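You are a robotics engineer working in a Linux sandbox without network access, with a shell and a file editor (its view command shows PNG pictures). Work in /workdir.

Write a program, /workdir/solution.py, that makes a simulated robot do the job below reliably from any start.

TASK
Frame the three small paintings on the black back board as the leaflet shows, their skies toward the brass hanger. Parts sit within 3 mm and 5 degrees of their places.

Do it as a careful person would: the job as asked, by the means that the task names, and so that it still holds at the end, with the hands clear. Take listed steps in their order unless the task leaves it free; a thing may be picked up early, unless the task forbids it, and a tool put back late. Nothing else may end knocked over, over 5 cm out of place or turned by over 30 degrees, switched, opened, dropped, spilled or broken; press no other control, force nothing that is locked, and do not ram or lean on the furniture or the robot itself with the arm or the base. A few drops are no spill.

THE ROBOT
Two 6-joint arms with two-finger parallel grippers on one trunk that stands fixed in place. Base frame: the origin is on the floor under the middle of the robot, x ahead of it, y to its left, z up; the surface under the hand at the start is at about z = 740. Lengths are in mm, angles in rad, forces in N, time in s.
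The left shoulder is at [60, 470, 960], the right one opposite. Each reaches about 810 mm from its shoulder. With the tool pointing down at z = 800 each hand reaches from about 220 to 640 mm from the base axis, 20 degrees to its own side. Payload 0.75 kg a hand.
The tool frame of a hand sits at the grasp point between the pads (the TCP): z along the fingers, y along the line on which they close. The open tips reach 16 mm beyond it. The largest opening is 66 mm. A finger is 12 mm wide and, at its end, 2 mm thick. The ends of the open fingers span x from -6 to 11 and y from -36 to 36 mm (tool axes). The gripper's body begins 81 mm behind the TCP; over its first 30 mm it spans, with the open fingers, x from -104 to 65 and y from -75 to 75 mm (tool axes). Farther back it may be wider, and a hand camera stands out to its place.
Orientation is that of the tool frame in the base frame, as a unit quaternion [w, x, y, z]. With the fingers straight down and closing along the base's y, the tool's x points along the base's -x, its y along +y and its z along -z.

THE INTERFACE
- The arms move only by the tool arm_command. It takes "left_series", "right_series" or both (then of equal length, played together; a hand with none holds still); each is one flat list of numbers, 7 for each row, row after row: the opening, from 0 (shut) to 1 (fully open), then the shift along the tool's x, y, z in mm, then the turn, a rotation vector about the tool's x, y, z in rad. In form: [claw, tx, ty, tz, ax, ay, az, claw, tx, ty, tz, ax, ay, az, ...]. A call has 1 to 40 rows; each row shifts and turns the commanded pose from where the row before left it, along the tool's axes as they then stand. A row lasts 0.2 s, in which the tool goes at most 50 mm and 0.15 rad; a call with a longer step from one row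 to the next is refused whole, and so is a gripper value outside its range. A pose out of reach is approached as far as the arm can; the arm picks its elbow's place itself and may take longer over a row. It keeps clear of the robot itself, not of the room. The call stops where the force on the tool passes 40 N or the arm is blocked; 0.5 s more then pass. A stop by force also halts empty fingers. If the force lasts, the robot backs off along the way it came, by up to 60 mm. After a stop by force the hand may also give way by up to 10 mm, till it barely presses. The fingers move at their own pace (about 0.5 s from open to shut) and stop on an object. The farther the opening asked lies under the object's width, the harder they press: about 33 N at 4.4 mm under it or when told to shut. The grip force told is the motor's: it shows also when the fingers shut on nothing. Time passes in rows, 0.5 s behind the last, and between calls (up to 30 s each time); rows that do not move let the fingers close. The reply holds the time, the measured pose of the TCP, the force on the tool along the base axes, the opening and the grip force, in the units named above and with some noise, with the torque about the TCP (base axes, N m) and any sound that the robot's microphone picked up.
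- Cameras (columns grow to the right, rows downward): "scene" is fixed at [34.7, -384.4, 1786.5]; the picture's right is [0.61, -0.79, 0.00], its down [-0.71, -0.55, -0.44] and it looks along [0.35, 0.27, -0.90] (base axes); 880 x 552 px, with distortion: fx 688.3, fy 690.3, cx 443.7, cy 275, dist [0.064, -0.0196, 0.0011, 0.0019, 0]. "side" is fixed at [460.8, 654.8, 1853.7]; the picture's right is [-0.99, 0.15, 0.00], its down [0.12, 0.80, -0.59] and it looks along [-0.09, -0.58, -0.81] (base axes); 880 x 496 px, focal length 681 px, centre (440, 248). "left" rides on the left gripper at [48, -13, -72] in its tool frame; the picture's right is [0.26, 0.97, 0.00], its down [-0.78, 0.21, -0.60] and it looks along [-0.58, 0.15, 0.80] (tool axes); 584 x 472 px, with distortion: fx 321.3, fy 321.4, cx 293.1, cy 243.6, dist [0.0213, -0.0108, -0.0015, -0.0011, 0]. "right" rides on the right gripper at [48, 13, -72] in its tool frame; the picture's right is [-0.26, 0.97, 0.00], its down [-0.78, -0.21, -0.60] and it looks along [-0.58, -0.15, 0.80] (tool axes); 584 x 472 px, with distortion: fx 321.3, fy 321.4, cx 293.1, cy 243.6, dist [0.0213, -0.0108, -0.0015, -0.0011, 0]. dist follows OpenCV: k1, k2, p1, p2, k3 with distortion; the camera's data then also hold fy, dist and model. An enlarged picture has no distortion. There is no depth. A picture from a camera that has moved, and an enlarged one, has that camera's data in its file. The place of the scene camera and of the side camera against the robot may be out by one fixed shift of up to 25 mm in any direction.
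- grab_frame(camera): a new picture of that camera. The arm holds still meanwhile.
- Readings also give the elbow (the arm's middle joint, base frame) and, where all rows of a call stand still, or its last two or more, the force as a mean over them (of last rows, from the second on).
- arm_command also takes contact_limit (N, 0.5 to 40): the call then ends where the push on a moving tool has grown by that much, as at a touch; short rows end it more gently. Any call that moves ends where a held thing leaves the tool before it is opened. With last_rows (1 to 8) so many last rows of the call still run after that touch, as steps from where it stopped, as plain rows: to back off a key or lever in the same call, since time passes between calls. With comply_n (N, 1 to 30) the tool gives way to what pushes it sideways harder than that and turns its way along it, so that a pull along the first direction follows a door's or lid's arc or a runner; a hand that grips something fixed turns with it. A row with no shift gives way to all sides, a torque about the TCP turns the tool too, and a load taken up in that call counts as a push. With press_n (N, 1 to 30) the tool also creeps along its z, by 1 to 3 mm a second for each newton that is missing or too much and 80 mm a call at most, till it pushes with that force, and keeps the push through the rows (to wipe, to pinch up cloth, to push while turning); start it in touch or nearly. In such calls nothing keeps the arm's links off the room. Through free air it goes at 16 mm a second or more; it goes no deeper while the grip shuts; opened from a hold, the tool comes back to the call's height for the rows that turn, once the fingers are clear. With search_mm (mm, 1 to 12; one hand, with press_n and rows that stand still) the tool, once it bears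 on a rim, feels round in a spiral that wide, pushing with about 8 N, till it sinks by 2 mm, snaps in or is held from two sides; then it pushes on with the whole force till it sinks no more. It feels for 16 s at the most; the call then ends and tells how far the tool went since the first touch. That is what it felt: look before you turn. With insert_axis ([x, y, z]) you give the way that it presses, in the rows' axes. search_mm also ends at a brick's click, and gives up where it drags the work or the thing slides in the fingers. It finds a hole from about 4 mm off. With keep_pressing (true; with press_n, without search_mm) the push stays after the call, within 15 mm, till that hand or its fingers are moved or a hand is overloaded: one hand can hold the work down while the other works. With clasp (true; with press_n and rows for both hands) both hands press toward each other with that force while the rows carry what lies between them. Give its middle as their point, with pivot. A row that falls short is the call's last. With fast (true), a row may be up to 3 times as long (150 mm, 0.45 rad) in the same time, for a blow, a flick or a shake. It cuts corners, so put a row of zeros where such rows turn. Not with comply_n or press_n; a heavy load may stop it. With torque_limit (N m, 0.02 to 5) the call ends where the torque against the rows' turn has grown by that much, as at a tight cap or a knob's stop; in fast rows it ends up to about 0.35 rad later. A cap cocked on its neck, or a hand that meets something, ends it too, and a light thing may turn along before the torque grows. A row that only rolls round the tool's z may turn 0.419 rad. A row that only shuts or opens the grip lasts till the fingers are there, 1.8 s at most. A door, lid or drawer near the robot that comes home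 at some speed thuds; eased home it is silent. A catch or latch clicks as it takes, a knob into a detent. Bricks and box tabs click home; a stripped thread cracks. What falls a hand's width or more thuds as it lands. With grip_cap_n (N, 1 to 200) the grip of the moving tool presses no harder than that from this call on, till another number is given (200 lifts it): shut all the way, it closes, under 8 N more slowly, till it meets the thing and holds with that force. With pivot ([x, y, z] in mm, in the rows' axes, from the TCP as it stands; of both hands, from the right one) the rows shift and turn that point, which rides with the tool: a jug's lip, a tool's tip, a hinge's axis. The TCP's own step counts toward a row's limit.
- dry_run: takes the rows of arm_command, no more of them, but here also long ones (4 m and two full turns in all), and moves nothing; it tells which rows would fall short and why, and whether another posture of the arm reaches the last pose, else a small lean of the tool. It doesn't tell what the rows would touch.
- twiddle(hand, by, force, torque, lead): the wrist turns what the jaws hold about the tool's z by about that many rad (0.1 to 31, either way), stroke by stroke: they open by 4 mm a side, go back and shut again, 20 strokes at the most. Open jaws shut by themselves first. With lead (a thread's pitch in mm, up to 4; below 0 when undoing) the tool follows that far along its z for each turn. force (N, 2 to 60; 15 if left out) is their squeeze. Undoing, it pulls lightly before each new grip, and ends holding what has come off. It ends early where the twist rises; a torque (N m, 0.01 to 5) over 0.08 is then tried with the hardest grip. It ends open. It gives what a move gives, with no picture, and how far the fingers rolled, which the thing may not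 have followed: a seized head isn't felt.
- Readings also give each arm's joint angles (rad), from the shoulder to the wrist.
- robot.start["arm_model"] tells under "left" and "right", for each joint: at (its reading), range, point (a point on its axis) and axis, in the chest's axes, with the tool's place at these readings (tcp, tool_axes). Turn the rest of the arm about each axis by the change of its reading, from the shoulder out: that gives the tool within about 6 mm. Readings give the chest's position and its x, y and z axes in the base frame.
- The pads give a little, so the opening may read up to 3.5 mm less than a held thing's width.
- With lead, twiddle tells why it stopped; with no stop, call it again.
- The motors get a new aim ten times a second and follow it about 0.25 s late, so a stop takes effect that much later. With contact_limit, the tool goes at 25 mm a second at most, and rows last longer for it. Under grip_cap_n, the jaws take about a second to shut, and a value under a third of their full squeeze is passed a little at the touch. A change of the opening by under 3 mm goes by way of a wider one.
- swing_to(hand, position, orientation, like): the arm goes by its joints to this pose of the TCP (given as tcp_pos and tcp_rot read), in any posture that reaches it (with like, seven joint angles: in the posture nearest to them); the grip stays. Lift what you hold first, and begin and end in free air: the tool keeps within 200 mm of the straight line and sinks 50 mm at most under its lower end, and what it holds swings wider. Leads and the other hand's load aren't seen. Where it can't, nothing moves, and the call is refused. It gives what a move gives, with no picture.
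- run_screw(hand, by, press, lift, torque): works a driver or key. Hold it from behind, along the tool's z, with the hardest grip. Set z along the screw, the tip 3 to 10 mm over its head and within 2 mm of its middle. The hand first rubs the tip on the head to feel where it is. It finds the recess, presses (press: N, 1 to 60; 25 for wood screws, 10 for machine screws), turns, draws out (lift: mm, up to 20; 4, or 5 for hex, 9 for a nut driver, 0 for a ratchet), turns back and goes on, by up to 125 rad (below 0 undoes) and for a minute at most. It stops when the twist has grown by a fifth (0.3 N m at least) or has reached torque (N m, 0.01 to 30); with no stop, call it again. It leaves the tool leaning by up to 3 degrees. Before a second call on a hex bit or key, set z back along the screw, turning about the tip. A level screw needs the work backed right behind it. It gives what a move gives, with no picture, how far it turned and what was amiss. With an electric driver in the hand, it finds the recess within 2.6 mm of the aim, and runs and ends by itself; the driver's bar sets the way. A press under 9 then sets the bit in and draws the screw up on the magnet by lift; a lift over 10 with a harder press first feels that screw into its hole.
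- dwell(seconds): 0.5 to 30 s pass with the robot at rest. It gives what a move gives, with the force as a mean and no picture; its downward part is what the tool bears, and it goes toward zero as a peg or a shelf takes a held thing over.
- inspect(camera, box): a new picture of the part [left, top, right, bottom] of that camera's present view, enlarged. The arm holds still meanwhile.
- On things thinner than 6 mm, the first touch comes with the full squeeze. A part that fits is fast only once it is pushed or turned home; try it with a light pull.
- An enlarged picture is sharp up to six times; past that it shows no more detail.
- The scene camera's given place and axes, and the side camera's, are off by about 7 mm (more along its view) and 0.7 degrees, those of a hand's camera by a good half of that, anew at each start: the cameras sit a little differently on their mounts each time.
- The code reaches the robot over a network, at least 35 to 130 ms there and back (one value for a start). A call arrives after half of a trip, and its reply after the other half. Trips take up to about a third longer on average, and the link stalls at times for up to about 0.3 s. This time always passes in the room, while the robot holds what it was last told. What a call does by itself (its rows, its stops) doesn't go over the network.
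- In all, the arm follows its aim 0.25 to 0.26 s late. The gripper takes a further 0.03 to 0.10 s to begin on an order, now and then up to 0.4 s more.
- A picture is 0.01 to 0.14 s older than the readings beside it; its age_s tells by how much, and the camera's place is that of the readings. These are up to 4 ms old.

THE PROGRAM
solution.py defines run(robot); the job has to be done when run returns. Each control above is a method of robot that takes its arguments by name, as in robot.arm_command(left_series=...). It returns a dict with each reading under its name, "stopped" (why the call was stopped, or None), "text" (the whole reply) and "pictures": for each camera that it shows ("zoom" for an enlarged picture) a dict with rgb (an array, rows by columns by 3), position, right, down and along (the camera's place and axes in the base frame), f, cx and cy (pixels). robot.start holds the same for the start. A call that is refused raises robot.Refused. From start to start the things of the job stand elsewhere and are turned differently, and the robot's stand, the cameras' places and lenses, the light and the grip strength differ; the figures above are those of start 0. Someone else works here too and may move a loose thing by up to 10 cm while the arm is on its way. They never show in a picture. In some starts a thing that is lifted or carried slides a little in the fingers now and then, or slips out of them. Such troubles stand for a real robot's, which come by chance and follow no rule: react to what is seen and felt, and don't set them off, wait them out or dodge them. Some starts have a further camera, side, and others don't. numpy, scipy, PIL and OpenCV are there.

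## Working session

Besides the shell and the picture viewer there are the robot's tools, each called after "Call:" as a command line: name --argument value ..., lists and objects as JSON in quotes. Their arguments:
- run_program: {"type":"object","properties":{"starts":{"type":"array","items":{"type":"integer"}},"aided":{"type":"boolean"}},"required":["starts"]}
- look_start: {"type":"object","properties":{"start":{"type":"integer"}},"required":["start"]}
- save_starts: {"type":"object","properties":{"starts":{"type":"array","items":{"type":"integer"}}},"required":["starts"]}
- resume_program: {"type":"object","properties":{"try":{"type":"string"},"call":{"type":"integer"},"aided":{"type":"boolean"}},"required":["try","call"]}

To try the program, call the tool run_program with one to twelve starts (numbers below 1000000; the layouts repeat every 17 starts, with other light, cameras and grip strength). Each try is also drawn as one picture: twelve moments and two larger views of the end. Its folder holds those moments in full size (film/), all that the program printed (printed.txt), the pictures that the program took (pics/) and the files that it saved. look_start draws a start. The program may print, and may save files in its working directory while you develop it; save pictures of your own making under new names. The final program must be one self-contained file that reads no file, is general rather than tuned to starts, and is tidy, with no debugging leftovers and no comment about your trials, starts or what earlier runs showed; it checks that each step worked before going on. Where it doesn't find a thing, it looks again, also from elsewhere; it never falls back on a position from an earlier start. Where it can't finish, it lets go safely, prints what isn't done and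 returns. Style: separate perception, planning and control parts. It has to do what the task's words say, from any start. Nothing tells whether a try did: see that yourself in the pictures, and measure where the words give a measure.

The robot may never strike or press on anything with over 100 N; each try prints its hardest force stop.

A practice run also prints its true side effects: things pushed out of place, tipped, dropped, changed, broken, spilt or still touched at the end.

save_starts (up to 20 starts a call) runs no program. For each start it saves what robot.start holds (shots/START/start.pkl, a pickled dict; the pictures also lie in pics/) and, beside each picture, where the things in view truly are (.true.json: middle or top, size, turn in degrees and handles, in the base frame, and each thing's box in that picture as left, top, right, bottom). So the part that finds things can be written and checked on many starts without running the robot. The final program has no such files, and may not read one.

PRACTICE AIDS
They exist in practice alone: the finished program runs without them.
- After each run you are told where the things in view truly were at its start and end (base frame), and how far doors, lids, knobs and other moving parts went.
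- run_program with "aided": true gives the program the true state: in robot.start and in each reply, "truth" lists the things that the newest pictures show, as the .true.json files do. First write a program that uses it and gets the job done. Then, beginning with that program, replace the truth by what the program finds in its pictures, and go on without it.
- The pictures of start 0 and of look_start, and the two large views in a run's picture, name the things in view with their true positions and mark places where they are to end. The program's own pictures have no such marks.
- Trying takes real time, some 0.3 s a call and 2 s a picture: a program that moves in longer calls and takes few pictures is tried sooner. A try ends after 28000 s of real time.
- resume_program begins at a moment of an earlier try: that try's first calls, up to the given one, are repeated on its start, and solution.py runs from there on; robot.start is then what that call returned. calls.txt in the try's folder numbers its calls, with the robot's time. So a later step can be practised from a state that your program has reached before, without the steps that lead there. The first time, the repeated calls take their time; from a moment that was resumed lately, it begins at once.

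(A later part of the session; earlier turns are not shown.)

```bash
cd /workdir && cat src/30_edges.py src/35_search.py src/37_table.py
```

```text
# ======================================================================================================
# Perception: pictures and the fitting of shapes to their edges
# ======================================================================================================

class Picture:
    """A picture with its camera. Pixel coordinates are those of the camera without its distortion."""

    def __init__(self, name, data):
        self.name, self.raw = name, np.asarray(data["rgb"])
        self.rgb = self.raw.astype(np.float32)
        self.height, self.width = self.raw.shape[:2]
        self.focal = np.array([data["f"], data.get("fy", data["f"])], float)
        self.centre = np.array([data["cx"], data["cy"]], float)
        self.distortion = np.array(data.get("dist", np.zeros(5)), float)
        axes = Rotation.from_matrix(np.array([data["right"], data["down"], data["along"]], float).T)
        self.told = pose(data["position"], axes.as_matrix())

    def balance(self, gains):
        self.rgb = self.raw.astype(np.float32) * np.float32(gains)

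    def project(self, points):
        return points[..., :2] / np.maximum(points[..., 2:], 1e-3) * self.focal + self.centre

    def rays(self, pixels):
        return np.c_[(pixels - self.centre) / self.focal, np.ones(len(pixels))]

    def distort(self, pixels):
        k1, k2, p1, p2, k3 = self.distortion
        x, y = np.moveaxis(np.clip((pixels - self.centre) / self.focal, -1.6, 1.6), -1, 0)
        r2 = x * x + y * y
        radial = 1 + r2 * (k1 + r2 * (k2 + r2 * k3))
        bent = np.stack([x * radial + 2 * p1 * x * y + p2 * (r2 + 2 * x * x),
                         y * radial + p1 * (r2 + 2 * y * y) + 2 * p2 * x * y], -1)
        return bent * self.focal + self.centre

    def contains(self, pixels, margin=0.0):
        x, y = np.moveaxis(self.distort(pixels), -1, 0)
        return (x > margin) & (x < self.width - margin) & (y > margin) & (y < self.height - margin)

    def sample(self, pixels):
        """Colours at an array of pixels with two or more leading axes."""
        grid = (self.distort(pixels) - 0.5).astype(np.float32).reshape(pixels.shape[0], -1, 2)
        colours = cv2.remap(self.rgb, grid, None, cv2.INTER_LINEAR, borderMode=cv2.BORDER_REPLICATE)
        return colours.reshape(pixels.shape[:-1] + (3,))


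class Body:
    """Solids at a pose in a camera's frame. A cover is a body that only hides others."""

    def __init__(self, solids, at, cover=False):
        self.solids, self.at, self.cover = solids, at, cover


def cast_rays(bodies, rays):
    """For each ray from the camera: depth, body, solid, face and expected colour of what it meets first."""
    depth = np.full(len(rays), np.inf)
    owner = np.full((len(rays), 3), -1)
    colour = np.tile(np.array(TABLE_COLOUR, float), (len(rays), 1))
    for b, body in enumerate(bodies):
        origin, local = inverse(body.at)[:3, 3], rays @ body.at[:3, :3]
        for s, solid in enumerate(body.solids):
            distance, face = solid.cast(origin, local)
            nearer = np.flatnonzero(distance < depth)
            if len(nearer):
                depth[nearer] = distance[nearer]
                owner[nearer] = np.c_[np.full((len(nearer), 2), (b, s)), face[nearer]]
                colour[nearer] = solid.colour_at(face[nearer], origin + local[nearer] * distance[nearer, None])
    return depth, owner, colour


def edge_points(picture, body, spacing):
    """Points along the body's edges that face the camera: place, direction, length in px, solid and faces."""
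    eye = inverse(body.at)[:3, 3]
    found = []
    for s, solid in enumerate(body.solids):
        facing = solid.normals @ eye > solid.offsets
        chosen = facing[solid.edge_faces].any(1)
        for edge, faces in zip(solid.edges[chosen], solid.edge_faces[chosen]):
            ends = apply(body.at, edge)
            if ends[:, 2].max() < 20:
                continue
            span = np.array([0.0, 1.0])
            if ends[:, 2].min() < 20:
                span[ends[:, 2].argmin()] = (20 - ends[0, 2]) / (ends[1, 2] - ends[0, 2])
                ends = ends[0] + span[:, None] * (ends[1] - ends[0])
            chord = np.diff(picture.project(ends), axis=0)[0]
            length = np.hypot(*chord)
            if length < 1.5:
                continue
            count = int(np.ceil(length / spacing))
            along = (np.arange(count) + 0.5) / count
            along = along * ends[0, 2] / (along * ends[0, 2] + (1 - along) * ends[1, 2])
            points = edge[0] + (span[0] + along * (span[1] - span[0]))[:, None] * (edge[1] - edge[0])
            found.append(np.c_[points, np.tile([*chord / length, length / count, s, *faces], (count, 1))])
    table = np.concatenate(found) if found else np.zeros((0, 9))
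    return table[picture.contains(picture.project(apply(body.at, table[:, :3])), 4)]


def colour_metric(colours):
    """Colour differences with their grey part weakened, since shadows change that part most."""
    return colours - 0.5 * colours.mean(-1, keepdims=True)


class EdgeSamples:
    """The visible edge points of some bodies, and how well the picture shows each one at an offset across it."""

    STEP = 0.5

    def __init__(self, picture, bodies, wanted, reach, spacing=8.0):
        tables = [edge_points(picture, bodies[b], spacing) for b in wanted]
        table = np.concatenate(tables)
        body = np.repeat(wanted, [len(t) for t in tables])
        points = np.concatenate([apply(bodies[b].at, t[:, :3]) for b, t in zip(wanted, tables)])
        pixels, normal = picture.project(points), table[:, [4, 3]] * (1, -1)
        probes = pixels[:, None] + normal[:, None] * np.array([-2.5, -0.4, 0.4, 2.5])[:, None]
        depth, owner, colour = cast_rays(bodies, picture.rays(probes.reshape(-1, 2)))
        depth, owner, colour = depth.reshape(-1, 4), owner.reshape(-1, 4, 3), colour.reshape(-1, 4, 3)
        same_body = owner[..., 0] == body[:, None]
        own = same_body & (owner[..., 1] == table[:, 6:7]) & (owner[..., 2:] == table[:, None, 7:9]).any(-1)
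        hidden = ~same_body & (depth < points[:, 2:] - 3)
        expected = colour_metric(colour[:, 2] - colour[:, 1])
        wide = colour_metric(colour[:, 3] - colour[:, 0])
        contrast = np.linalg.norm(expected, axis=1)
        keep = own[:, 1:3].any(1) & ~hidden.any(1) & (contrast > 14)
        keep &= (expected * wide).sum(1) > 0.3 * contrast ** 2
        blurred = np.linalg.norm(wide - expected, axis=1)[keep] / contrast[keep]
        self.body, self.local, self.points = body[keep], table[keep, :3], points[keep]
        self.pixels, self.normal, self.solid = pixels[keep], normal[keep], table[keep, 6].astype(int)
        self.faces = table[keep, 7:9].astype(int)
        self.weight = table[keep, 5] / spacing / (1 + (3 * blurred) ** 2)
        self.offsets = np.arange(-reach, reach + 0.01, self.STEP)
        self.match = self.slope = np.zeros((0, len(self.offsets)))
        if keep.any():
            self._measure(picture, table[keep, 3:5] * table[keep, 5:6], expected[keep], contrast[keep])

    def _measure(self, picture, chord, expected, contrast):
        across = self.pixels[:, None] + self.normal[:, None] * self.offsets[:, None]
        taps = across[:, :, None] + chord[:, None, None] * np.linspace(-0.4, 0.4, 5)[:, None]
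        profile = colour_metric(picture.sample(taps).mean(2))
        change = 4.0 * gaussian_filter1d(profile, 0.9 / self.STEP, axis=1, order=1, mode="nearest") / self.STEP
        self.slope = (change * (expected / contrast[:, None])[:, None]).sum(-1) * picture.contains(across, 1.5)
        likeness = np.clip(self.slope / (np.linalg.norm(change, axis=-1) + 1e-6), 0, 1) ** 3
        strength = np.clip(self.slope - 4, 0, None) / (0.5 * contrast[:, None])
        peak = np.zeros(self.slope.shape, bool)
        peak[:, 1:-1] = (self.slope[:, 1:-1] >= self.slope[:, :-2]) & (self.slope[:, 1:-1] > self.slope[:, 2:])
        self.match = peak * likeness * np.tanh(strength)

    def peaks(self, count=4):
        """Offsets and qualities of the best few edges that the picture shows across each point."""
        index = np.argsort(-self.match, axis=1)[:, :count]
        rows = np.arange(len(index))[:, None]
        inner = np.clip(index, 1, len(self.offsets) - 2)
        before, at, after = (self.slope[rows, inner + k] for k in (-1, 0, 1))
        fine = np.clip(0.5 * (before - after) / np.minimum(before - 2 * at + after, -1e-6), -0.5, 0.5)
        return self.offsets[inner] + fine * self.STEP, self.match[rows, index]

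    def sensitivity(self, picture, frame):
        """How far each point moves across its edge, in px, per unit step of the given frame."""
        scale = self.normal * picture.focal / self.points[:, 2:]
        push = np.c_[scale, -(scale * self.points[:, :2]).sum(1) / self.points[:, 2]] @ frame[:3, :3]
        return np.c_[push, np.cross(apply(inverse(frame), self.points), push)]


class Fit:
    """A fitted pose in the camera's frame, how far it can be trusted, and how well the edges agree with it.

    The support is the share of all edges that agree; the weakest is the lowest such share among the edges
    that fix the pose along its x or its y.
    """

    def __init__(self, at, information=None, samples=None, jacobian=None):
        self.at, self.trust, self.support, self.weakest, self.count = at, np.zeros((6, 6)), 0.0, 0.0, 0.0
        self.samples = samples
        if samples is None:
            return
        self.count = float(samples.weight @ samples.agrees)
        self.support = self.count / samples.weight.sum()
        across = jacobian[:, :2] ** 2 / (jacobian[:, :2] ** 2).sum(1, keepdims=True) > 0.2
        weights = samples.weight[:, None] * across
        self.weakest = ((samples.agrees @ weights + 1) / (weights.sum(0) + 1)).min()
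        floor = spread(0.12, 0.08)
        floor[:3, :3] += np.outer(*[0.003 * inverse(at)[:3, 3]] * 2)
        self.trust = np.linalg.solve(np.eye(6) + information @ floor, information)


def search_step(samples, jacobian, mean, covariance, reach):
    """The likeliest step by sampling: rounds of candidates, each drawn around the best of the round before."""
    generator = np.random.default_rng(0)
    rows = np.arange(len(jacobian))
    root, prior = np.linalg.cholesky(covariance), np.linalg.inv(covariance)
    elite, scale = mean[None], 1.0
    for width in np.geomspace(max(reach / 5, 1.5), 1.0, 5):
        score = gaussian_filter1d(maximum_filter1d(samples.match, int(2 * width) | 1, axis=1), 2 * width, axis=1)
        score = np.pad(score * samples.weight[:, None], ((0, 0), (1, 1)))
        noise = generator.standard_normal((1500, len(mean))) @ root.T
        steps = np.r_[elite, elite[generator.integers(len(elite), size=len(noise))] + scale * noise]
        index = np.clip(np.rint((steps @ jacobian.T + reach) / samples.STEP).astype(int) + 1, 0, score.shape[1] - 1)
        total = score[rows, index].sum(1) - 0.25 * (((steps - mean) @ prior) * (steps - mean)).sum(1)
        elite, scale = steps[np.argsort(-total)[:25]], scale * 0.5
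    return elite[0]


def refine_step(samples, jacobian, mean, covariance, step, widths):
    """Robust least squares from a starting step, with soft choices between the edges near each point."""
    offsets, quality = samples.peaks()
    prior = np.linalg.inv(covariance)
    for width in np.repeat(widths, 3):
        miss = offsets - (jacobian @ step)[:, None]
        share = quality * np.exp(-0.5 * (miss / width) ** 2)
        share /= share.sum(1, keepdims=True) + 0.08
        weight = samples.weight / max(width, 1.2) ** 2
        information = (jacobian * (weight * share.sum(1))[:, None]).T @ jacobian
        pull = jacobian.T @ (weight * (share * miss).sum(1)) + prior @ (mean - step)
        step = step + np.linalg.solve(information + prior, pull)
    miss = offsets - (jacobian @ step)[:, None]
    samples.agrees = ((np.abs(miss) < 1.5) & (quality > 0.2)).any(1)
    samples.found = offsets[np.arange(len(miss)), (quality * np.exp(-0.5 * miss ** 2)).argmax(1)]
    return step, information


def fit_bodies(picture, bodies, wanted, frame, covariance, spacing=8.0):
    """Move the wanted bodies, as one with the given frame, onto their edges in the picture.

    The covariance is that of a step of the frame before the picture is known. The bodies stay where they fit.
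    """
    carried = [inverse(frame) @ bodies[b].at for b in wanted]
    current, reach = frame, 8.0
    for stage in range(4):
        samples = EdgeSamples(picture, bodies, wanted, reach, spacing)
        if len(samples.points) < 6:
            return Fit(frame)
        jacobian, mean = samples.sensitivity(picture, current), difference(current, frame)
        if stage == 0:
            reach = float(np.clip(np.ceil(2.5 * np.sqrt(np.percentile(
                ((jacobian @ covariance) * jacobian).sum(1), 75))) + 3, 6, 60))
            samples = EdgeSamples(picture, bodies, wanted, reach, spacing)
        start = search_step(samples, jacobian, mean, covariance, reach) if stage == 0 else np.zeros(6)
        step, information = refine_step(samples, jacobian, mean, covariance, start,
                                        ((2.5, 1.5), (2.5, 1.5, 1.0), (1.5, 1.0), (1.0, 0.7))[stage])
        current, reach = nudged(current, step), 8.0 if stage == 0 else 5.0
        for b, relative in zip(wanted, carried):
            bodies[b].at = current @ relative
    return Fit(current, information, samples, jacobian)


# ======================================================================================================
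# Perception: searching a picture for things, and for the free part of the table
# ======================================================================================================

CELL = 4.0


def features(colours):
    red, green, blue = np.moveaxis(np.float32(colours) - np.float32(TABLE_COLOUR), -1, 0)
    return np.stack([(red + green + blue) / 4, red - green, 0.8 * (blue - (red + green) / 2)], -1)


def plane_points(frame, xs, ys):
    """A grid in the frame's x-y plane, with x along the columns."""
    x, y = np.meshgrid(xs, ys)
    return apply(frame, np.stack([x, y, np.zeros_like(x)], -1))


def top_view(picture, frame, xs, ys, covers=()):
    """The picture as it lies on a plane given in the camera's frame, and where it shows that plane."""
    fine = [np.stack([v - CELL / 4, v + CELL / 4], -1).ravel() for v in (xs, ys)]
    colours = cv2.resize(picture.sample(picture.project(plane_points(frame, *fine))), (len(xs), len(ys)),
                         interpolation=cv2.INTER_AREA)
    points = plane_points(frame, xs, ys)
    seen = picture.contains(picture.project(points), 1) & (points[..., 2] > 20)
    if covers and seen.any():
        seen[seen] = cast_rays(covers, points[seen])[0] > 0.9
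    return colours, seen


def table_gains(picture, camera, bodies):
    """Gains that give the table its usual colour in this picture, or None if too little of it shows."""
    x, y = np.meshgrid(np.arange(5.0, picture.width, 10), np.arange(5.0, picture.height, 10))
    pixels = np.c_[x.ravel(), y.ravel()]
    rays = picture.rays(pixels)
    down = rays @ camera[:3, :3].T
    spots = camera[:3, 3] + down * ((TABLE - camera[2, 3]) / np.minimum(down[:, 2:], -1e-3))
    bare = (np.abs(spots[:, 0] - 480) < 200) & (np.abs(spots[:, 1] + 120) < 480) & np.isinf(cast_rays(bodies, rays)[0])
    colours = picture.sample(pixels[:, None])[bare, 0] + 1.0
    colours = colours[(np.ptp(colours, axis=1) < 0.3 * colours.mean(1)) & (colours.mean(1) > 50)]
    return np.array(TABLE_COLOUR) / np.median(colours, 0) if len(colours) > 150 else None


def template_of(kind, load):
    """A kind's features as seen from straight above with a margin of table, less their mean, then a mask.

    The load lists the kinds that sit on it with their places.
    """
    xs, ys = (CELL / 4 * (np.arange(8 * n + 4) - 4 * n - 1.5) for n in np.ceil(kind.bounds / CELL).astype(int) + 3)
    above = inverse(pose((0, 0, 1e5), np.diag([1.0, -1, -1])))
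    rays = plane_points(above, xs, ys).reshape(-1, 3)
    bodies = [Body(kind.solids, above)] + [Body(part.solids, above @ place) for part, place in load]
    colours = cast_rays(bodies, rays / rays[:, 2:])[2].reshape(len(ys), len(xs), 3)
    small = cv2.resize(features(colours), (len(xs) // 4, len(ys) // 4), interpolation=cv2.INTER_AREA)
    small = cv2.GaussianBlur(small, (0, 0), 0.6)
    return np.dstack([small - small.mean((0, 1)), np.ones(small.shape[:2], np.float32)])


def correlation(spectra, shape, template, yaw):
    """The normalised correlation of a top view with the template turned by yaw, and by yaw plus half a turn."""
    reach = int(np.hypot(*template.shape[:2]) / 2) + 1
    turn = rot("z", -yaw)[:2, :2]
    middle = (np.array(template.shape[1::-1]) - 1) / 2
    turned = cv2.warpAffine(template, np.c_[turn, middle - turn @ (reach, reach)], (2 * reach + 1,) * 2,
                            flags=cv2.INTER_LINEAR | cv2.WARP_INVERSE_MAP)
    layers = np.zeros((4, *shape), np.float32)
    index = np.arange(-reach, reach + 1)
    layers[:, index[:, None], index] = np.moveaxis(turned, -1, 0)
    own, area = rfft2(layers), turned[..., 3].sum()
    sums = irfft2(spectra * own[3], shape)
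    energy = np.maximum(sums[3] - (sums[:3] ** 2).sum(0) / area, 0) + 60 * area
    products = irfft2([(spectra[:3] * own[:3].conj()).sum(0), (spectra[:3] * own[:3]).sum(0)], shape)
    return products / np.sqrt(energy * (turned[..., :3] ** 2).sum())


def candidates(picture, camera, kind, load, area, covers):
    """The level poses in the area (x0, x1, y0, y1) at which the picture looks most like a kind, best first."""
    xs, ys = (low - 140 + CELL * np.arange(next_fast_len(int((high - low + 280) / CELL), real=True))
              for low, high in (area[:2], area[2:]))
    colours, seen = top_view(picture, inverse(camera) @ pose((0, 0, TABLE + 16)), xs, ys, covers)
    view = np.moveaxis(cv2.GaussianBlur(features(colours) * seen[..., None], (0, 0), 0.5), -1, 0)
    spectra = rfft2(np.r_[view, (view ** 2).sum(0, keepdims=True)])
    inside = ((xs >= area[0]) & (xs <= area[1]))[None] & ((ys >= area[2]) & (ys <= area[3]))[:, None]
    template = template_of(kind, load)
    scores = np.stack([correlation(spectra, seen.shape, template, yaw) for yaw in deg(np.arange(0, 180, 5))], 1)
    scores = scores.reshape(-1, *seen.shape)
    best = scores.max(0) * inside
    rows, columns = np.nonzero((best > 0.33) & (best >= cv2.dilate(best, np.ones((9, 9), np.uint8))))
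    order = np.argsort(-best[rows, columns])
    return [flat_pose(xs[column], ys[row], TABLE, deg(5) * scores[:, row, column].argmax())
            for row, column in zip(rows[order], columns[order])]


def likeness(picture, bodies, index, kind):
    """How well the colours on and around a body agree with its model (1 at best), and the share in view."""
    xs, ys = (np.linspace(-half - 7, half + 7, int(np.clip(half, 14, 36))) for half in kind.bounds)
    pixels = picture.project(plane_points(bodies[index].at @ pose((0, 0, 0.8 * kind.height)), xs, ys)).reshape(-1, 2)
    _, owner, expected = cast_rays(bodies, picture.rays(pixels))
    usable = picture.contains(pixels, 1) & ~np.isin(owner[:, 0], [b for b, body in enumerate(bodies) if body.cover])
    if usable.sum() < 30:
        return 0.0, 0.0
    shown, expected = features(picture.sample(pixels[:, None])[usable, 0]), features(expected[usable])
    shown, expected = shown - shown.mean(0), expected - expected.mean(0)
    return (shown * expected).sum() / (np.linalg.norm(shown) * np.linalg.norm(expected) + 1e-6), usable.mean()

def box_distance(points, half):
    """How far points lie outside a rectangle around the origin of their frame."""
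    return np.linalg.norm(np.maximum(np.abs(points[..., :2]) - half, 0), axis=-1)


def disc(radius):
    return cv2.getStructuringElement(cv2.MORPH_ELLIPSE, (2 * int(radius / CELL) + 1,) * 2)


class TableMap:
    """Where things can be laid down, and where something unknown and perhaps tall stands on the table."""

    XS, YS = np.arange(120, 960, CELL), np.arange(-900, 700, CELL)

    def __init__(self, picture, camera, things):
        """The things are pairs of a kind and a pose; the table between them is taken to be free."""
        colours, seen = top_view(picture, inverse(camera) @ pose((0, 0, TABLE)), self.XS, self.YS)
        points = plane_points(np.eye(4), self.XS, self.YS)
        gap = np.min([box_distance(apply(inverse(at), points), kind.bounds) for kind, at in things], 0)
        between = self._hull(gap == 0)
        free = cv2.morphologyEx(np.uint8(self._plain(colours, gap) & seen | between), cv2.MORPH_OPEN, disc(22))
        labels = cv2.connectedComponents(free, connectivity=4)[1]
        free = np.isin(labels, labels[between & (free > 0)])
        rows, columns = np.nonzero(free)
        behind = np.zeros_like(free)
        behind[rows, columns], behind[rows, -1] = True, True
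        tall = cv2.erode(np.uint8(self._hull(behind)), disc(30)) & ~free
        self._room, self._depth = (CELL * cv2.distanceTransform(np.uint8(mask), cv2.DIST_L2, 5) for mask in (free, tall))

    @staticmethod
    def _hull(mask):
        return cv2.fillConvexPoly(np.zeros(mask.shape, np.uint8), cv2.convexHull(cv2.findNonZero(np.uint8(mask))), 1) > 0

    @staticmethod
    def _plain(colours, gap):
        """Where the view shows neither edges nor colour, apart from known things and small stains."""
        edges = cv2.morphologyEx(np.log(colours + 20), cv2.MORPH_GRADIENT, np.ones((3, 3), np.uint8)).max(-1)
        odd = ((edges > 0.075) | (np.ptp(colours, axis=-1) > 0.16 * colours.mean(-1))) & (gap > 20)
        _, labels, boxes, _ = cv2.connectedComponentsWithStats(np.uint8(odd))
        return ~odd | (boxes[:, 2:4].max(1) * CELL < 56)[labels]

    def _look_up(self, table, points):
        index = [np.clip(np.rint((points[..., k] - axis[0]) / CELL).astype(int), 0, len(axis) - 1)
                 for k, axis in enumerate((self.XS, self.YS))]
        return table[index[1], index[0]]

    def room(self, points):
        """The distance from points to the border of the free table."""
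        return self._look_up(self._room, points)

    def intrusion(self, points):
        """How far points reach into the space of unknown things, which may lean back as a standing card does."""
        return np.maximum(self._look_up(self._depth, points) - 0.2 * (points[..., 2] - TABLE), 0)
```

```bash
cd /workdir && cat src/40_world.py src/45_eyes.py
```

```text
# ======================================================================================================
# Perception: the belief about arms, cameras and things
# ======================================================================================================

FIXED_CAMERAS = ("scene", "side")
JOINT_ERROR = np.array([0.02, 0.015, 0.015, 0.045, 0.025, 0.07])
WOBBLE = spread(0.5, 0.12)
LIES_FLAT = spread((1.5, 1.5, 0.15), (0.05, 0.05, 1.5))
MOVED_FLAT = spread((60, 60, 0.15), (0.05, 0.05, 30))
MOVED_ANYHOW = spread((60, 60, 15), (15, 15, 30))


class Thing:
    """A thing is lost, lies loose, is held by a hand, or sits at a place on the board."""

    def __init__(self, kind):
        self.kind, self.known, self.holder, self.place = kind, False, None, None

    @property
    def loose(self):
        return self.known and self.holder is None and self.place is None


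class World:
    """A Kalman filter over the arms' joint errors, the cameras' true places and the things' poses.

    Each entry has six numbers. The wobble is what an arm's joint errors leave unexplained near its present
    posture. A held thing's pose is kept in the frame of that hand's camera.
    """

    def __init__(self):
        self.board = Thing(BOARD)
        self.parts = [Thing(kind) for step in STEPS for kind, _ in step]
        self.things = [self.board] + self.parts
        keys = self.things + list(itertools.product(("joints", "wobble"), SIDES)) + list(SIDES + FIXED_CAMERAS)
        self.rows = {key: slice(6 * i, 6 * i + 6) for i, key in enumerate(keys)}
        self.value = {key: np.eye(4) for key in keys}
        self.covariance = np.eye(6 * len(keys))
        self.read_joints, self.opening = {}, {}
        for side in SIDES:
            self.reset(("joints", side), np.zeros(6), np.diag(JOINT_ERROR ** 2))
            self.reset(("wobble", side), np.eye(4), WOBBLE)
            self.reset(side, CAMERA_MOUNT[side], spread(3.5, 0.3))
        for name in FIXED_CAMERAS:
            self.reset(name, np.eye(4), spread(16, 0.7))

    def reset(self, key, value, covariance):
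        rows = self.rows[key]
        self.covariance[rows], self.covariance[:, rows] = 0, 0
        self.value[key], self.covariance[rows, rows] = value, covariance

    def loosen(self, key, covariance):
        self.covariance[self.rows[key], self.rows[key]] += covariance

    def note_reading(self, side, joints, opening):
        """Take in an arm's reading; its wobble is forgotten as it moves."""
        key = ("wobble", side)
        kept = np.exp(-np.abs(joints - self.read_joints.get(side, joints)).max() / 0.2)
        self.covariance[self.rows[key]] *= kept
        self.covariance[:, self.rows[key]] *= kept
        self.loosen(key, (1 - kept ** 2) * WOBBLE)
        self.value[key] = nudged(np.eye(4), kept * difference(np.eye(4), self.value[key]))
        self.read_joints[side], self.opening[side] = joints, opening

    def tool(self, side):
        return forward(side, self.read_joints[side] + self.value["joints", side]) @ self.value["wobble", side]

    def joints_to_read(self, side, tool):
        """What an arm's joints read when its tool truly is at a pose."""
        return joints_for(side, tool @ inverse(self.value["wobble", side])) - self.value["joints", side]

    def camera(self, picture):
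        return (self.tool(picture.name) if picture.name in SIDES else picture.told) @ self.value[picture.name]

    def in_hand(self, thing):
        return self.value[thing.holder] @ self.value[thing]

    def pose_of(self, thing):
        if thing.holder:
            return self.tool(thing.holder) @ self.in_hand(thing)
        return self.value[thing] if thing.place is None else self.value[self.board] @ thing.place

    def lay(self, thing, at, covariance):
        thing.known, thing.holder, thing.place = True, None, None
        self.reset(thing, at, covariance)

    def hold(self, thing, side, in_hand, covariance):
        thing.known, thing.holder, thing.place = True, side, None
        self.reset(thing, inverse(self.value[side]) @ in_hand, covariance)

    def expect(self, picture, thing):
        """The thing's pose in the picture's camera, and how a step of that pose follows from the entries."""
        name, camera = picture.name, self.camera(picture)
        at = inverse(camera) @ self.pose_of(thing)
        slope = np.zeros((6, len(self.covariance)))
        slope[:, self.rows[thing]] = np.eye(6)
        if thing.holder != name:
            slope[:, self.rows[name]] = -adjoint(inverse(at))
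            if name in SIDES:
                by_tool = -adjoint(inverse(self.value[name] @ at))
                slope[:, self.rows["wobble", name]] = by_tool
                slope[:, self.rows["joints", name]] = by_tool @ tool_jacobian(
                    name, self.read_joints[name] + self.value["joints", name])
        return at, slope

    def doubt(self, picture, thing):
        slope = self.expect(picture, thing)[1]
        return slope @ self.covariance @ slope.T

    def surprise(self, picture, thing, fit):
        """The squared number of standard deviations between a fit and what was expected."""
        miss = difference(self.expect(picture, thing)[0], fit.at)
        return miss @ np.linalg.solve(np.eye(6) + fit.trust @ self.doubt(picture, thing), fit.trust @ miss)

    def absorb(self, expectation, fit):
        """Update all entries by a fit; the expectation is a function that gives a pose and its slope."""
        before, change = dict(self.value), np.zeros(len(self.covariance))
        for _ in range(3):
            at, slope = expectation()
            shared = self.covariance @ slope.T
            gain = shared @ np.linalg.solve(np.eye(6) + fit.trust @ slope @ shared, fit.trust)
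            change = gain @ (difference(at, fit.at) + slope @ change)
            for key, rows in self.rows.items():
                old = before[key]
                self.value[key] = old + change[rows] if old.ndim == 1 else nudged(old, change[rows])
        self.covariance -= gain @ shared.T
        self.covariance = (self.covariance + self.covariance.T) / 2

WORK_AREA = (190, 830, -760, 540)


class Eyes:
    """Takes pictures, fits the things' shapes to them and passes what it finds on to the world."""

    def __init__(self, robot, world):
        self.robot, self.world = robot, world
        self.gains = {name: np.ones(3) for name in SIDES + FIXED_CAMERAS}
        self.fixed = [name for name in FIXED_CAMERAS if name in robot.start["pictures"]]

    def take(self, name):
        return self.prepare(Picture(name, self.robot.grab_frame(camera=name)["pictures"][name]))

    def prepare(self, picture):
        gains = table_gains(picture, self.world.camera(picture), list(self.bodies(picture).values()))
        if gains is not None:
            self.gains[picture.name] = gains
        picture.balance(self.gains[picture.name])
        return picture

    def zoom(self, picture, points):
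        """An enlarged picture of some points given in the camera's frame; the same picture if they lie outside."""
        pixels = picture.distort(picture.project(points))
        size = np.array([picture.width, picture.height])
        half = size * min(max((np.ptp(pixels, axis=0) / size).max(), 1 / 6), 1) / 2
        middle = np.clip((pixels.min(0) + pixels.max(0)) / 2, half, size - half)
        box = [float(value) for value in np.r_[np.ceil(middle - half), np.floor(middle + half)]]
        zoom = Picture(picture.name, self.robot.inspect(camera=picture.name, box=box)["pictures"]["zoom"])
        zoom.balance(self.gains[picture.name])
        return zoom

    def close_up(self, picture, kind, at, margin):
        """A picture fit for measuring a kind at a pose: a fixed camera's is enlarged, a hand's is good as it is."""
        if picture.name in SIDES:
            return picture
        x, y = kind.bounds + margin
        return self.zoom(picture, apply(at, ring(rectangle(-x, x, -y, y), 10)))

    def bodies(self, picture):
        """All known things in the camera's frame, and the fingers of the hand that bears the camera."""
        world, back = self.world, inverse(self.world.camera(picture))
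        bodies = {thing: Body(thing.kind.solids, back @ world.pose_of(thing), thing.holder is not None)
                  for thing in world.things if thing.known}
        if picture.name in SIDES:
            bodies[picture.name] = Body(fingers(world.opening[picture.name]), inverse(world.value[picture.name]), True)
        return bodies

    def load_of(self, thing):
        return [part for part in self.world.parts if part.place is not None] if thing is self.world.board else []

    def fit(self, picture, thing, at, covariance):
        """Fit a thing, with what sits on it, from a starting pose; the fit also gets a likeness and a share in view."""
        bodies = self.bodies(picture)
        own = [Body(thing.kind.solids, at)] + [Body(part.kind.solids, at @ part.place) for part in self.load_of(thing)]
        everything = own + [body for key, body in bodies.items() if key is not thing and key not in self.load_of(thing)]
        fit = fit_bodies(picture, everything, list(range(len(own))), at, covariance)
        fit.likeness, fit.in_view = likeness(picture, everything, 0, thing.kind)
        return fit

    def accept(self, picture, thing, fit):
        """Take in a fit. If it is too surprising, the thing rather than the camera is held to have moved."""
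        world = self.world
        for movement in (MOVED_FLAT, MOVED_ANYHOW):
            if world.surprise(picture, thing, fit) > 36:
                world.loosen(thing, movement)
        world.absorb(lambda: world.expect(picture, thing), fit)

    def track(self, picture, thing, widths=(spread(0.7, 0.5), spread((7, 7, 2), (2, 2, 4)))):
        """Refine a thing's pose where it is expected. Returns whether the picture shows it there."""
        at, doubt = self.world.expect(picture, thing)[0], self.world.doubt(picture, thing)
        for width in widths:
            fit = self.fit(picture, thing, at, 2 * doubt + width)
            if fit.support > 0.62 and fit.weakest > 0.5 and fit.count > 12:
                self.accept(picture, thing, fit)
                return True
        return False

    def in_view(self, picture, thing):
        """The share of a thing that the picture should show."""
        bodies = self.bodies(picture)
        return likeness(picture, list(bodies.values()), list(bodies).index(thing), thing.kind)[1]

    def find(self, picture, thing, area=WORK_AREA):
        """Search a picture for a thing, away from the other known things of its shape. Returns whether it is found."""
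        world, camera = self.world, self.world.camera(picture)
        covers = [body for body in self.bodies(picture).values() if body.cover]
        load = [(part.kind, part.place) for part in self.load_of(thing)]
        others = [other for other in world.parts if other.known and other is not thing and thing is not world.board]
        guesses = [guess for guess in candidates(picture, camera, thing.kind, load, area, covers) if all(
            box_distance(apply(inverse(world.pose_of(other)), guess[:3, 3]), other.kind.half) > 2 for other in others)]
        for guess in guesses[:4]:
            at = inverse(camera) @ guess
            close = self.close_up(picture, thing.kind, at, 25)
            tilt = 0.8 if picture.name in FIXED_CAMERAS else 2.0
            fits = [self.fit(close, thing, at @ flat_pose(0, 0, 0, flip), spread((5, 5, 8), (tilt, tilt, 2.5)))
                    for flip in (0, np.pi)]
            fit = max(fits, key=lambda fit: fit.support * fit.weakest * fit.likeness)
            if fit.support > 0.65 and fit.weakest > 0.62 and fit.likeness > 0.55 and fit.in_view > 0.7:
                found = flattened(camera @ fit.at, TABLE)
                if not thing.known or abs(wrap(yaw_of(found) - yaw_of(world.pose_of(thing)))) > deg(20):
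                    world.lay(thing, found, MOVED_FLAT)
                self.accept(close, thing, fit)
                return True
        return False

    def calibrate(self, picture):
        """Find where a hand's camera truly sits from the outline of the fingers in its picture."""
        world, side = self.world, picture.name
        solids, at = fingers(world.opening[side]), inverse(world.value[side])
        edges = EdgeSamples(picture, [Body(solids, at)], [0], 1.0)
        inward = cast_rays([Body(solids, at)], picture.rays(edges.pixels + edges.normal))[1][:, 0] == 0
        outward, wedge = edges.normal * np.where(inward, -1, 1)[:, None], edges.solid < 2
        shift = np.zeros(3)
        for step, gap in ((2.0, 6), (0.7, 2.5)):
            shifts = shift + step * np.array(list(itertools.product(range(-6, 7), repeat=3)))
            pixels = picture.project(apply(at, edges.local[wedge] + shifts[:, None]))
            outer, inner = (picture.sample(pixels + sign * gap * outward[wedge]).mean(-1) for sign in (1, -1))
            contrast = np.tanh(3 * (outer - inner) / (outer + inner + 10)) * picture.contains(pixels, gap)
            shift = shifts[contrast.sum(1).argmax()]
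        at = at @ pose(shift)
        fit = fit_bodies(picture, [Body(solids[:2], at), Body(solids[2:], at)], [0], at, spread(1.0, 0.3))
        fit.trust = np.linalg.solve(np.eye(6) + fit.trust @ spread(0.5, 0.5), fit.trust)

        def expectation():
            slope = np.zeros((6, len(world.covariance)))
            slope[:, world.rows[side]] = -adjoint(world.value[side])
            return inverse(world.value[side]), slope

        if fit.support > 0.6:
            world.absorb(expectation, fit)
        return fit.support > 0.6
```

```bash
cd /workdir && cat src/50_plan.py src/60_control.py
```

```text
# ======================================================================================================
# Planning
# ======================================================================================================

REACH = 594.0
PLATFORM_FRONT, PLATFORM_TOP = 178.0, 844.0
FINGERS_DOWN = np.diag([-1.0, 1, -1])
HAND_OUTLINE = np.array([(x, sign * y, z) for sign in (1, -1) for x, y, z in (
    (-108, 26, -81), (-108, 26, -130), (-35, 72, -81), (35, 72, -81), (68, 34, -60), (0, 50, -200))], float)
TRANSFER_COST = 3.0


class Grasps:
    """Ways to take a thing across its width: tool poses in the thing's frame, and what each one costs."""

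    def __init__(self, width, centres, offsets, tip_height, leans=(0, 10, 18, 25, 31)):
        self.width, self.opening = width, min(66.0, width + 16)
        tools, costs = [], []
        signed = sorted({sign * lean for lean in leans for sign in (1, -1)})
        for centre, offset, lean, flip in itertools.product(centres, offsets, deg(signed), (0, np.pi)):
            turn = rot("z", flip) @ FINGERS_DOWN @ rot("y", lean)
            tip = np.array([(-2.4, 0, FINGER_TIP), (7.6, 0, FINGER_TIP)]) @ turn.T
            middle = turn @ (2.6, 0, 9.0)
            tools.append(centre @ pose((offset - middle[0], 0, tip_height - tip[:, 2].min()), turn))
            costs.append(2.0 * (lean / deg(30)) ** 2 + 0.4 * abs(lean) / deg(30) + 0.8 * (offset / max(offsets)) ** 2)
        self.tools, self.costs = np.array(tools), np.array(costs)


GRASPS = {kind: Grasps(54, [np.eye(4)], (-22, -11, 0, 11, 22), 4.5) for kind in PAINTINGS}
GRASPS[LONG] = Grasps(22, [np.eye(4)], (-44, -22, 0, 22, 44), 4.5, (0, 10, 18, 25))
GRASPS[SHORT] = Grasps(22, [np.eye(4)], (-30, -15, 0, 15, 30), 4.5, (0, 10, 18, 25))
GRASPS[BOARD] = Grasps(39.3, [place for _, place in STEPS[0]], (-24, 0, 24), 0.5, (0, 12, 22, 30))


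def outline_of(kind, spacing=24.0):
    """Points around a kind's foot."""
    corners = rectangle(-kind.half[0], kind.half[0], -kind.half[1], kind.half[1])
    sides = [np.linspace(a, b, int(np.ceil(np.linalg.norm(b - a) / spacing)), endpoint=False)
             for a, b in zip(corners, np.roll(corners, -1, 0))]
    if kind is BOARD:
        sides.append([(-14, kind.bounds[1]), (14, kind.bounds[1])])
    return ring(np.concatenate(sides), 0)


def gap_between(kind, poses, other_kind, other_pose):
    """The distance between the feet of a kind at many poses and another at one pose; zero if they overlap."""
    relative = inverse(other_pose) @ poses
    return np.minimum(box_distance(apply(relative, outline_of(kind)), other_kind.half).min(-1),
                      box_distance(apply(inverse(relative), outline_of(other_kind)), kind.half).min(-1))


def blend(start, end, share):
    """Level poses part of the way from start to end."""
    place = start[..., :3, 3] + share * (end[..., :3, 3] - start[..., :3, 3])
    return pose(place, rot("z", yaw_of(start) + share * wrap(yaw_of(end) - yaw_of(start))))


def within_reach(side, tool, reach=REACH - 6):
    """The pose, drawn level toward the shoulder as far as the arm needs."""
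    wrist = wrist_of(side, tool)
    excess = 1 - np.sqrt(reach ** 2 - wrist[2] ** 2) / np.hypot(*wrist[:2])
    return pose(-max(excess, 0) * wrist * (1, 1, 0)) @ tool


class Move:
    """Take a thing with one hand and one grasp, and bring it to a place on the board or a pose on the table."""

    def __init__(self, cost, thing, side, grasp, place=None, spot=None):
        self.cost, self.thing, self.side, self.grasp, self.place, self.spot = cost, thing, side, grasp, place, spot


class Planner:
    """Chooses where the board is to lie, and which hand brings each part there in what way."""

    def __init__(self, world, table):
        self.world, self.table = world, table

    def crowding(self, points):
        """How far points reach into the robot's platform or into unknown things."""
        platform = np.minimum(PLATFORM_FRONT + 8 - points[..., 0], PLATFORM_TOP + 8 - points[..., 2])
        return np.maximum(platform, self.table.intrusion(points)).max(-1)

    def strain(self, side, tools, margin=0.0):
        """The cost of having the tool at these poses; inf where it can't be."""
        stretch = np.linalg.norm(wrist_of(side, tools), axis=-1) + margin
        cost = np.full(stretch.shape, np.inf)
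        near = (stretch < REACH) & (stretch > 230)
        tools = tools[near]
        crowding = self.crowding(apply(tools, HAND_OUTLINE)) + margin / 2
        crowding = np.maximum(crowding - margin / 2, 0)
        usable = (np.abs(joints_for(side, tools)[:, 5]) < 2.85 - margin / 100) & (crowding < 25)
        cost[near] = np.where(usable, np.maximum(stretch[near] - 560, 0) / 60 + crowding / 5, np.inf)
        return cost

    def strains(self, kind, poses, margin=0.0):
        """The strain for each pose of a thing, each hand and each grasp."""
        tools = poses[..., None, :, :] @ GRASPS[kind].tools
        return np.stack([self.strain(side, tools, margin) for side in SIDES], -2)

    def pick_costs(self, thing):
        """The cost of taking a thing where it lies, for each hand and grasp."""
        grasps, at = GRASPS[thing.kind], self.world.pose_of(thing)
        outer = grasps.opening / 2
        tips = apply(at @ grasps.tools, [(x, sign * y, z) for sign in (1, -1) for x, y, z in (
            (-8, outer + 8, 0), (12, outer + 8, 0), (2, outer, 15))])
        cost = grasps.costs.copy()
        for other in self.neighbours(thing):
            gap = box_distance(apply(inverse(self.world.pose_of(other)), tips.reshape(-1, 3)), other.kind.half)
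            cost += np.maximum(3 - gap.reshape(len(cost), -1).min(1), 0)
        return self.strains(thing.kind, at) + cost

    def neighbours(self, thing):
        return [other for other in self.world.things if other is not thing and other.loose]

    def open_places(self):
        """For each of the leaflet's steps, the kinds and places that are still empty."""
        filled = [part.place for part in self.world.parts if part.place is not None]
        steps = [[(kind, place) for kind, place in step if not any(place is other for other in filled)]
                 for step in STEPS]
        return [step for step in steps if step]

    def spots(self, kind, spacing, turns):
        """Level poses at which a kind lies wholly on the free table."""
        x, y, yaw = np.meshgrid(np.arange(240, 640, spacing), np.arange(-560, 400, spacing),
                                np.arange(turns) * 2 * np.pi / turns)
        poses = flat_pose(x.ravel(), y.ravel(), TABLE, yaw.ravel())
        return poses[self.table.room(apply(poses, outline_of(kind))).min(-1) > (10 if kind is BOARD else 22)]

    def fetch_cost(self, pick, put):
        """The cost of filling a place: in one go where a grasp suits both ends, else by way of the table."""
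        best = pick.min()
        relayed = 2 * TRANSFER_COST + 1 + min(best, 3) + put.min((-1, -2))
        return np.minimum(TRANSFER_COST + (pick + put).min((-1, -2)), relayed)

    def job_cost(self, boards, margin):
        """For each pose of the board, the cost of bringing all the parts that are still missing."""
        total, places = np.zeros(len(boards)), sum(self.open_places(), [])
        for kind in {kind for kind, _ in places}:
            picks = [self.pick_costs(part) for part in self.world.parts if part.kind is kind and part.loose]
            picks += [np.full((2, len(GRASPS[kind].costs)), np.inf)] * 2
            puts = [self.strains(kind, boards @ place, margin) for wanted, place in places if wanted is kind]
            total += np.min([sum(self.fetch_cost(pick, put + np.where(np.isinf(pick), GRASPS[kind].costs, 0))
                                 for pick, put in zip(order, puts))
                             for order in itertools.permutations(picks[:len(puts)])], 0)
        return total

    def swept_gap(self, start, ends, part):
        at = self.world.pose_of(part)
        return np.min([gap_between(BOARD, blend(start, ends, share), part.kind, at)
                       for share in np.linspace(0.2, 1, 5)], 0)

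    def board_move(self):
        """The drag that makes the rest of the job cheapest, or None if the board lies well enough."""
        world = self.world
        start = world.pose_of(world.board)
        ends = self.spots(BOARD, 20, 24)
        ends = ends[(np.linalg.norm(ends[:, :2, 3] - start[:2, 3], axis=1) < 260) & (ends[:, 0, 3] < 520)
                    & (np.abs(wrap(yaw_of(ends) - yaw_of(start))) < deg(100))]
        loaded = any(part.place is not None for part in world.parts)
        cost = (TRANSFER_COST * (2 if loaded else 1) + np.linalg.norm(ends[:, :2, 3] - start[:2, 3], axis=1) / 150
                + np.abs(wrap(yaw_of(ends) - yaw_of(start))) / deg(90))
        for part in self.neighbours(world.board):
            gap = self.swept_gap(start, ends, part)
            rest = gap_between(BOARD, ends, part.kind, world.pose_of(part))
            cost += np.where((gap < 8) | (rest < 16), TRANSFER_COST + 1, 0)
        drags = self.pick_costs_of_board() + self.strains(BOARD, ends, 4) + self.strains(BOARD, blend(start, ends, 0.5)) / 9
        cost += 0.6 * drags.min((-1, -2))
        usable = np.flatnonzero(cost < 18)
        if len(usable) == 0:
            return None
        cost = cost[usable] + self.job_cost(ends[usable], 8)
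        best = usable[cost.argmin()]
        if not cost.min() < self.job_cost(start[None], 0)[0]:
            return None
        side, grasp = np.unravel_index(drags[best].argmin(), drags[best].shape)
        return Move(cost.min(), world.board, SIDES[side], GRASPS[BOARD].tools[grasp], spot=ends[best])

    def pick_costs_of_board(self):
        return self.strains(BOARD, self.world.pose_of(self.world.board)) + GRASPS[BOARD].costs

    def in_the_way(self, end):
        """The loose parts that the board would meet on its way to a pose."""
        start = self.world.pose_of(self.world.board)
        return [part for part in self.neighbours(self.world.board) if self.swept_gap(start, end, part) < 8
                or gap_between(BOARD, end, part.kind, self.world.pose_of(part)) < 16]

    def lay_aside(self, part, board, places):
        """The move to a free spot from which the part can best reach one of these places on a board."""
        world, kind = self.world, part.kind
        start, at = world.pose_of(world.board), world.pose_of(part)
        spots = self.spots(kind, 25, 16)
        for other_kind, other in ([(other.kind, world.pose_of(other)) for other in self.neighbours(part)]
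                                  + [(BOARD, blend(start, board, share)) for share in (0.33, 0.67, 1)]):
            spots = spots[gap_between(kind, spots, other_kind, other) > 24]
        if len(spots) == 0:
            return None
        there = self.strains(kind, spots, 6)
        first = self.pick_costs(part) + there
        onward = np.min([self.fetch_onward(there + GRASPS[kind].costs, self.strains(kind, board @ place, 2))
                         for place in places], 0)
        cost = first.min((-1, -2)) + onward + np.linalg.norm(spots[:, :2, 3] - at[:2, 3], axis=1) / 500
        cost += np.abs(wrap(yaw_of(spots) - yaw_of(at))) / 8
        best = cost.argmin()
        if np.isinf(cost[best]):
            return None
        side, grasp = np.unravel_index(first[best].argmin(), first[best].shape)
        return Move(2 * TRANSFER_COST + cost[best], part, SIDES[side], GRASPS[kind].tools[grasp], spot=spots[best])

    @staticmethod
    def fetch_onward(picks, put):
        return np.minimum((picks + put).min((-1, -2)), picks.min((-1, -2)) + 2 * TRANSFER_COST + min(put.min(), 3))

    def part_move(self):
        """The cheapest move toward a place of the leaflet's present step, or None if no part can be taken."""
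        board, moves = self.world.pose_of(self.world.board), []
        for kind, place in self.open_places()[0]:
            put = self.strains(kind, board @ place)
            for part in (part for part in self.world.parts if part.kind is kind and part.loose):
                direct = TRANSFER_COST + self.pick_costs(part) + put
                side, grasp = np.unravel_index(direct.argmin(), direct.shape)
                moves.append(Move(direct.min(), part, SIDES[side], GRASPS[kind].tools[grasp], place=place))
        moves.sort(key=lambda move: move.cost)
        if moves and moves[0].cost > 2 * TRANSFER_COST:
            moves += [self.lay_aside(move.thing, board, [move.place]) for move in list(moves)]
        moves = [move for move in moves if move and np.isfinite(move.cost)]
        return min(moves, key=lambda move: move.cost, default=None)

    def next_move(self):
        drag = self.board_move()
        if drag is None:
            return self.part_move()
        for part in self.in_the_way(drag.spot):
            places = [place for kind, place in sum(self.open_places(), []) if kind is part.kind]
            return self.lay_aside(part, drag.spot, places)
        return drag

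# ======================================================================================================
# Control
# ======================================================================================================

FULL_OPENING = 66.0
SAG = np.array([0.0, 0.0095, -0.005, 0.0, 0.0035, 0.0])
PLAY = np.array([0.0035, 0.014, 0.009, 0.007, 0.006, 0.006])
STIFFNESS = np.array([185e3, 185e3, 185e3, 30e3, 30e3, 10e3])
LEVER = np.array([500.0, 500, 300, 200, 200, 100])


class Trouble(Exception):
    """A step did not go as planned; the things have to be looked at again."""


def path_between(side, start, end):
    """Tool poses from start to end, with the wrist on a straight line and the hand turning about the vertical."""
    turn = wrap(yaw_of(end @ pose(rotation=FINGERS_DOWN)) - yaw_of(start @ pose(rotation=FINGERS_DOWN)))
    wrists = [wrist_of(side, tool) + SHOULDER[side] for tool in (start, end)]
    paths = []
    for angle in (turn, turn - np.copysign(2 * np.pi, turn)):
        rest = Rotation.from_matrix((rot("z", angle) @ start[:3, :3]).T @ end[:3, :3]).as_rotvec()
        count = int(np.ceil(max(np.linalg.norm(wrists[1] - wrists[0]) / 22, np.hypot(angle, np.linalg.norm(rest)) / 0.07,
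                                1.5)))
        shares = (1 - np.cos(np.pi * np.arange(1, count + 1) / count)) / 2
        turns = rot("z", shares * angle) @ start[:3, :3] @ Rotation.from_rotvec(shares[:, None] * rest).as_matrix()
        paths.append(pose(wrists[0] + shares[:, None] * (wrists[1] - wrists[0]) + HAND * turns[:, :, 2], turns))
    return min(paths, key=lambda path: np.abs(np.diff(joints_for(side, np.r_[start[None], path])[:, 5])).max())


class Arm:
    """Moves one arm to true poses. Each joint trails its aim by a play that friction causes; the aim leads by it."""

    def __init__(self, robot, world, side):
        self.robot, self.world, self.side = robot, world, side
        self.play, self.claw = PLAY.copy(), 1.0
        self.take_in(robot.start)
        self.aim = self.joints - SAG

    @property
    def tool(self):
        return self.world.tool(self.side)

    def take_in(self, reading):
        self.joints = joints_in(reading, self.side)
        self.opening = reading[self.side + "_gripper_width"]
        self.world.note_reading(self.side, self.joints, self.opening)

    def send(self, aims):
        """Command a series of joint aims. A stop raises Trouble."""
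        rows, last = [], self.aim
        for aim in aims:
            count = int(np.ceil(max(np.abs(difference(forward(self.side, last), forward(self.side, aim)))
                                    / np.repeat((27.0, 0.08), 3)) + 1e-9))
            tools = [forward(self.side, joints) for joints in np.linspace(last, aim, count + 1)]
            rows += [[self.claw, *difference(a, b).tolist()] for a, b in zip(tools, tools[1:])]
            last = aim
        self.aim = last
        for first in range(0, len(rows), 40):
            reply = self.robot.arm_command(**{self.side + "_series": sum(rows[first:first + 40], [])})
            self.take_in(reply)
            if reply["stopped"]:
                self.aim = self.joints - SAG
                raise Trouble(f"the {self.side} arm was stopped: {reply['stopped']}")

    def follow(self, tools, free=True):
        """Go through true tool poses. In free air, the move also shows how wide each joint's play is."""
        start, lead_before = self.joints, np.clip(self.aim + SAG - self.joints, -self.play, self.play)
        lead, last, aims = lead_before, start, []
        for goal in self.world.joints_to_read(self.side, np.asarray(tools)):
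            moving = np.abs(goal - last) * LEVER > 0.15
            lead, last = np.where(moving, np.copysign(self.play, goal - last), lead), np.where(moving, goal, last)
            aims.append(last - SAG + lead)
        self.send(aims)
        if free:
            small = np.abs(last - start) < 0.06
            crossed = np.abs(lead - lead_before) / (2 * self.play)
            shortfall = (last - self.joints) * np.sign(lead)
            self.play = np.clip(self.play + 0.35 * np.where(small, crossed * shortfall, 0), 0.3 * PLAY, 2 * PLAY)
            self.aim = self.joints - SAG + np.where(last != start, np.copysign(self.play, lead), self.aim + SAG - self.joints)

    def travel(self, tool):
        self.follow(path_between(self.side, self.tool, tool))

    def miss(self, tool, reach):
        """How far the tool is from a pose: sideways, counting its turn at the given reach, and in height."""
        shift = tool[:3, 3] - self.tool[:3, 3]
        return np.hypot(*shift[:2]) + reach * np.linalg.norm(difference(self.tool, tool)[3:]), abs(shift[2])

    def settle(self, tool, tolerance=1.0, reach=40.0, tries=6):
        for _ in range(tries):
            sideways, height = self.miss(tool, reach)
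            if sideways < tolerance and height < 1.5 * tolerance:
                return
            self.travel(tool)

    def push(self, force):
        """Lead the joints so far that the tool bears down with about this force."""
        down = self.tool[:3, :3].T @ (0, 0, -force)
        extra = tool_jacobian(self.side, self.joints)[:3].T @ down / STIFFNESS
        lead = np.clip(self.aim + SAG - self.joints, -self.play, self.play)
        self.send([self.joints - SAG + np.where(np.abs(extra) > 0.3 * self.play, np.copysign(self.play, extra), lead) + extra])

    def grip(self, opening):
        self.claw = float(np.clip(opening / FULL_OPENING, 0, 1))
        self.send([self.aim] * 2)

    def swing(self, joints):
        """Go by the joints to a posture in free air."""
        count = int(np.ceil(np.abs(joints - self.joints).max() / 0.06)) + 1
        shares = (1 - np.cos(np.pi * np.arange(1, count + 1) / count)) / 2
        self.send(self.joints - SAG + shares[:, None] * (joints - self.joints))
        self.aim = self.joints - SAG
```

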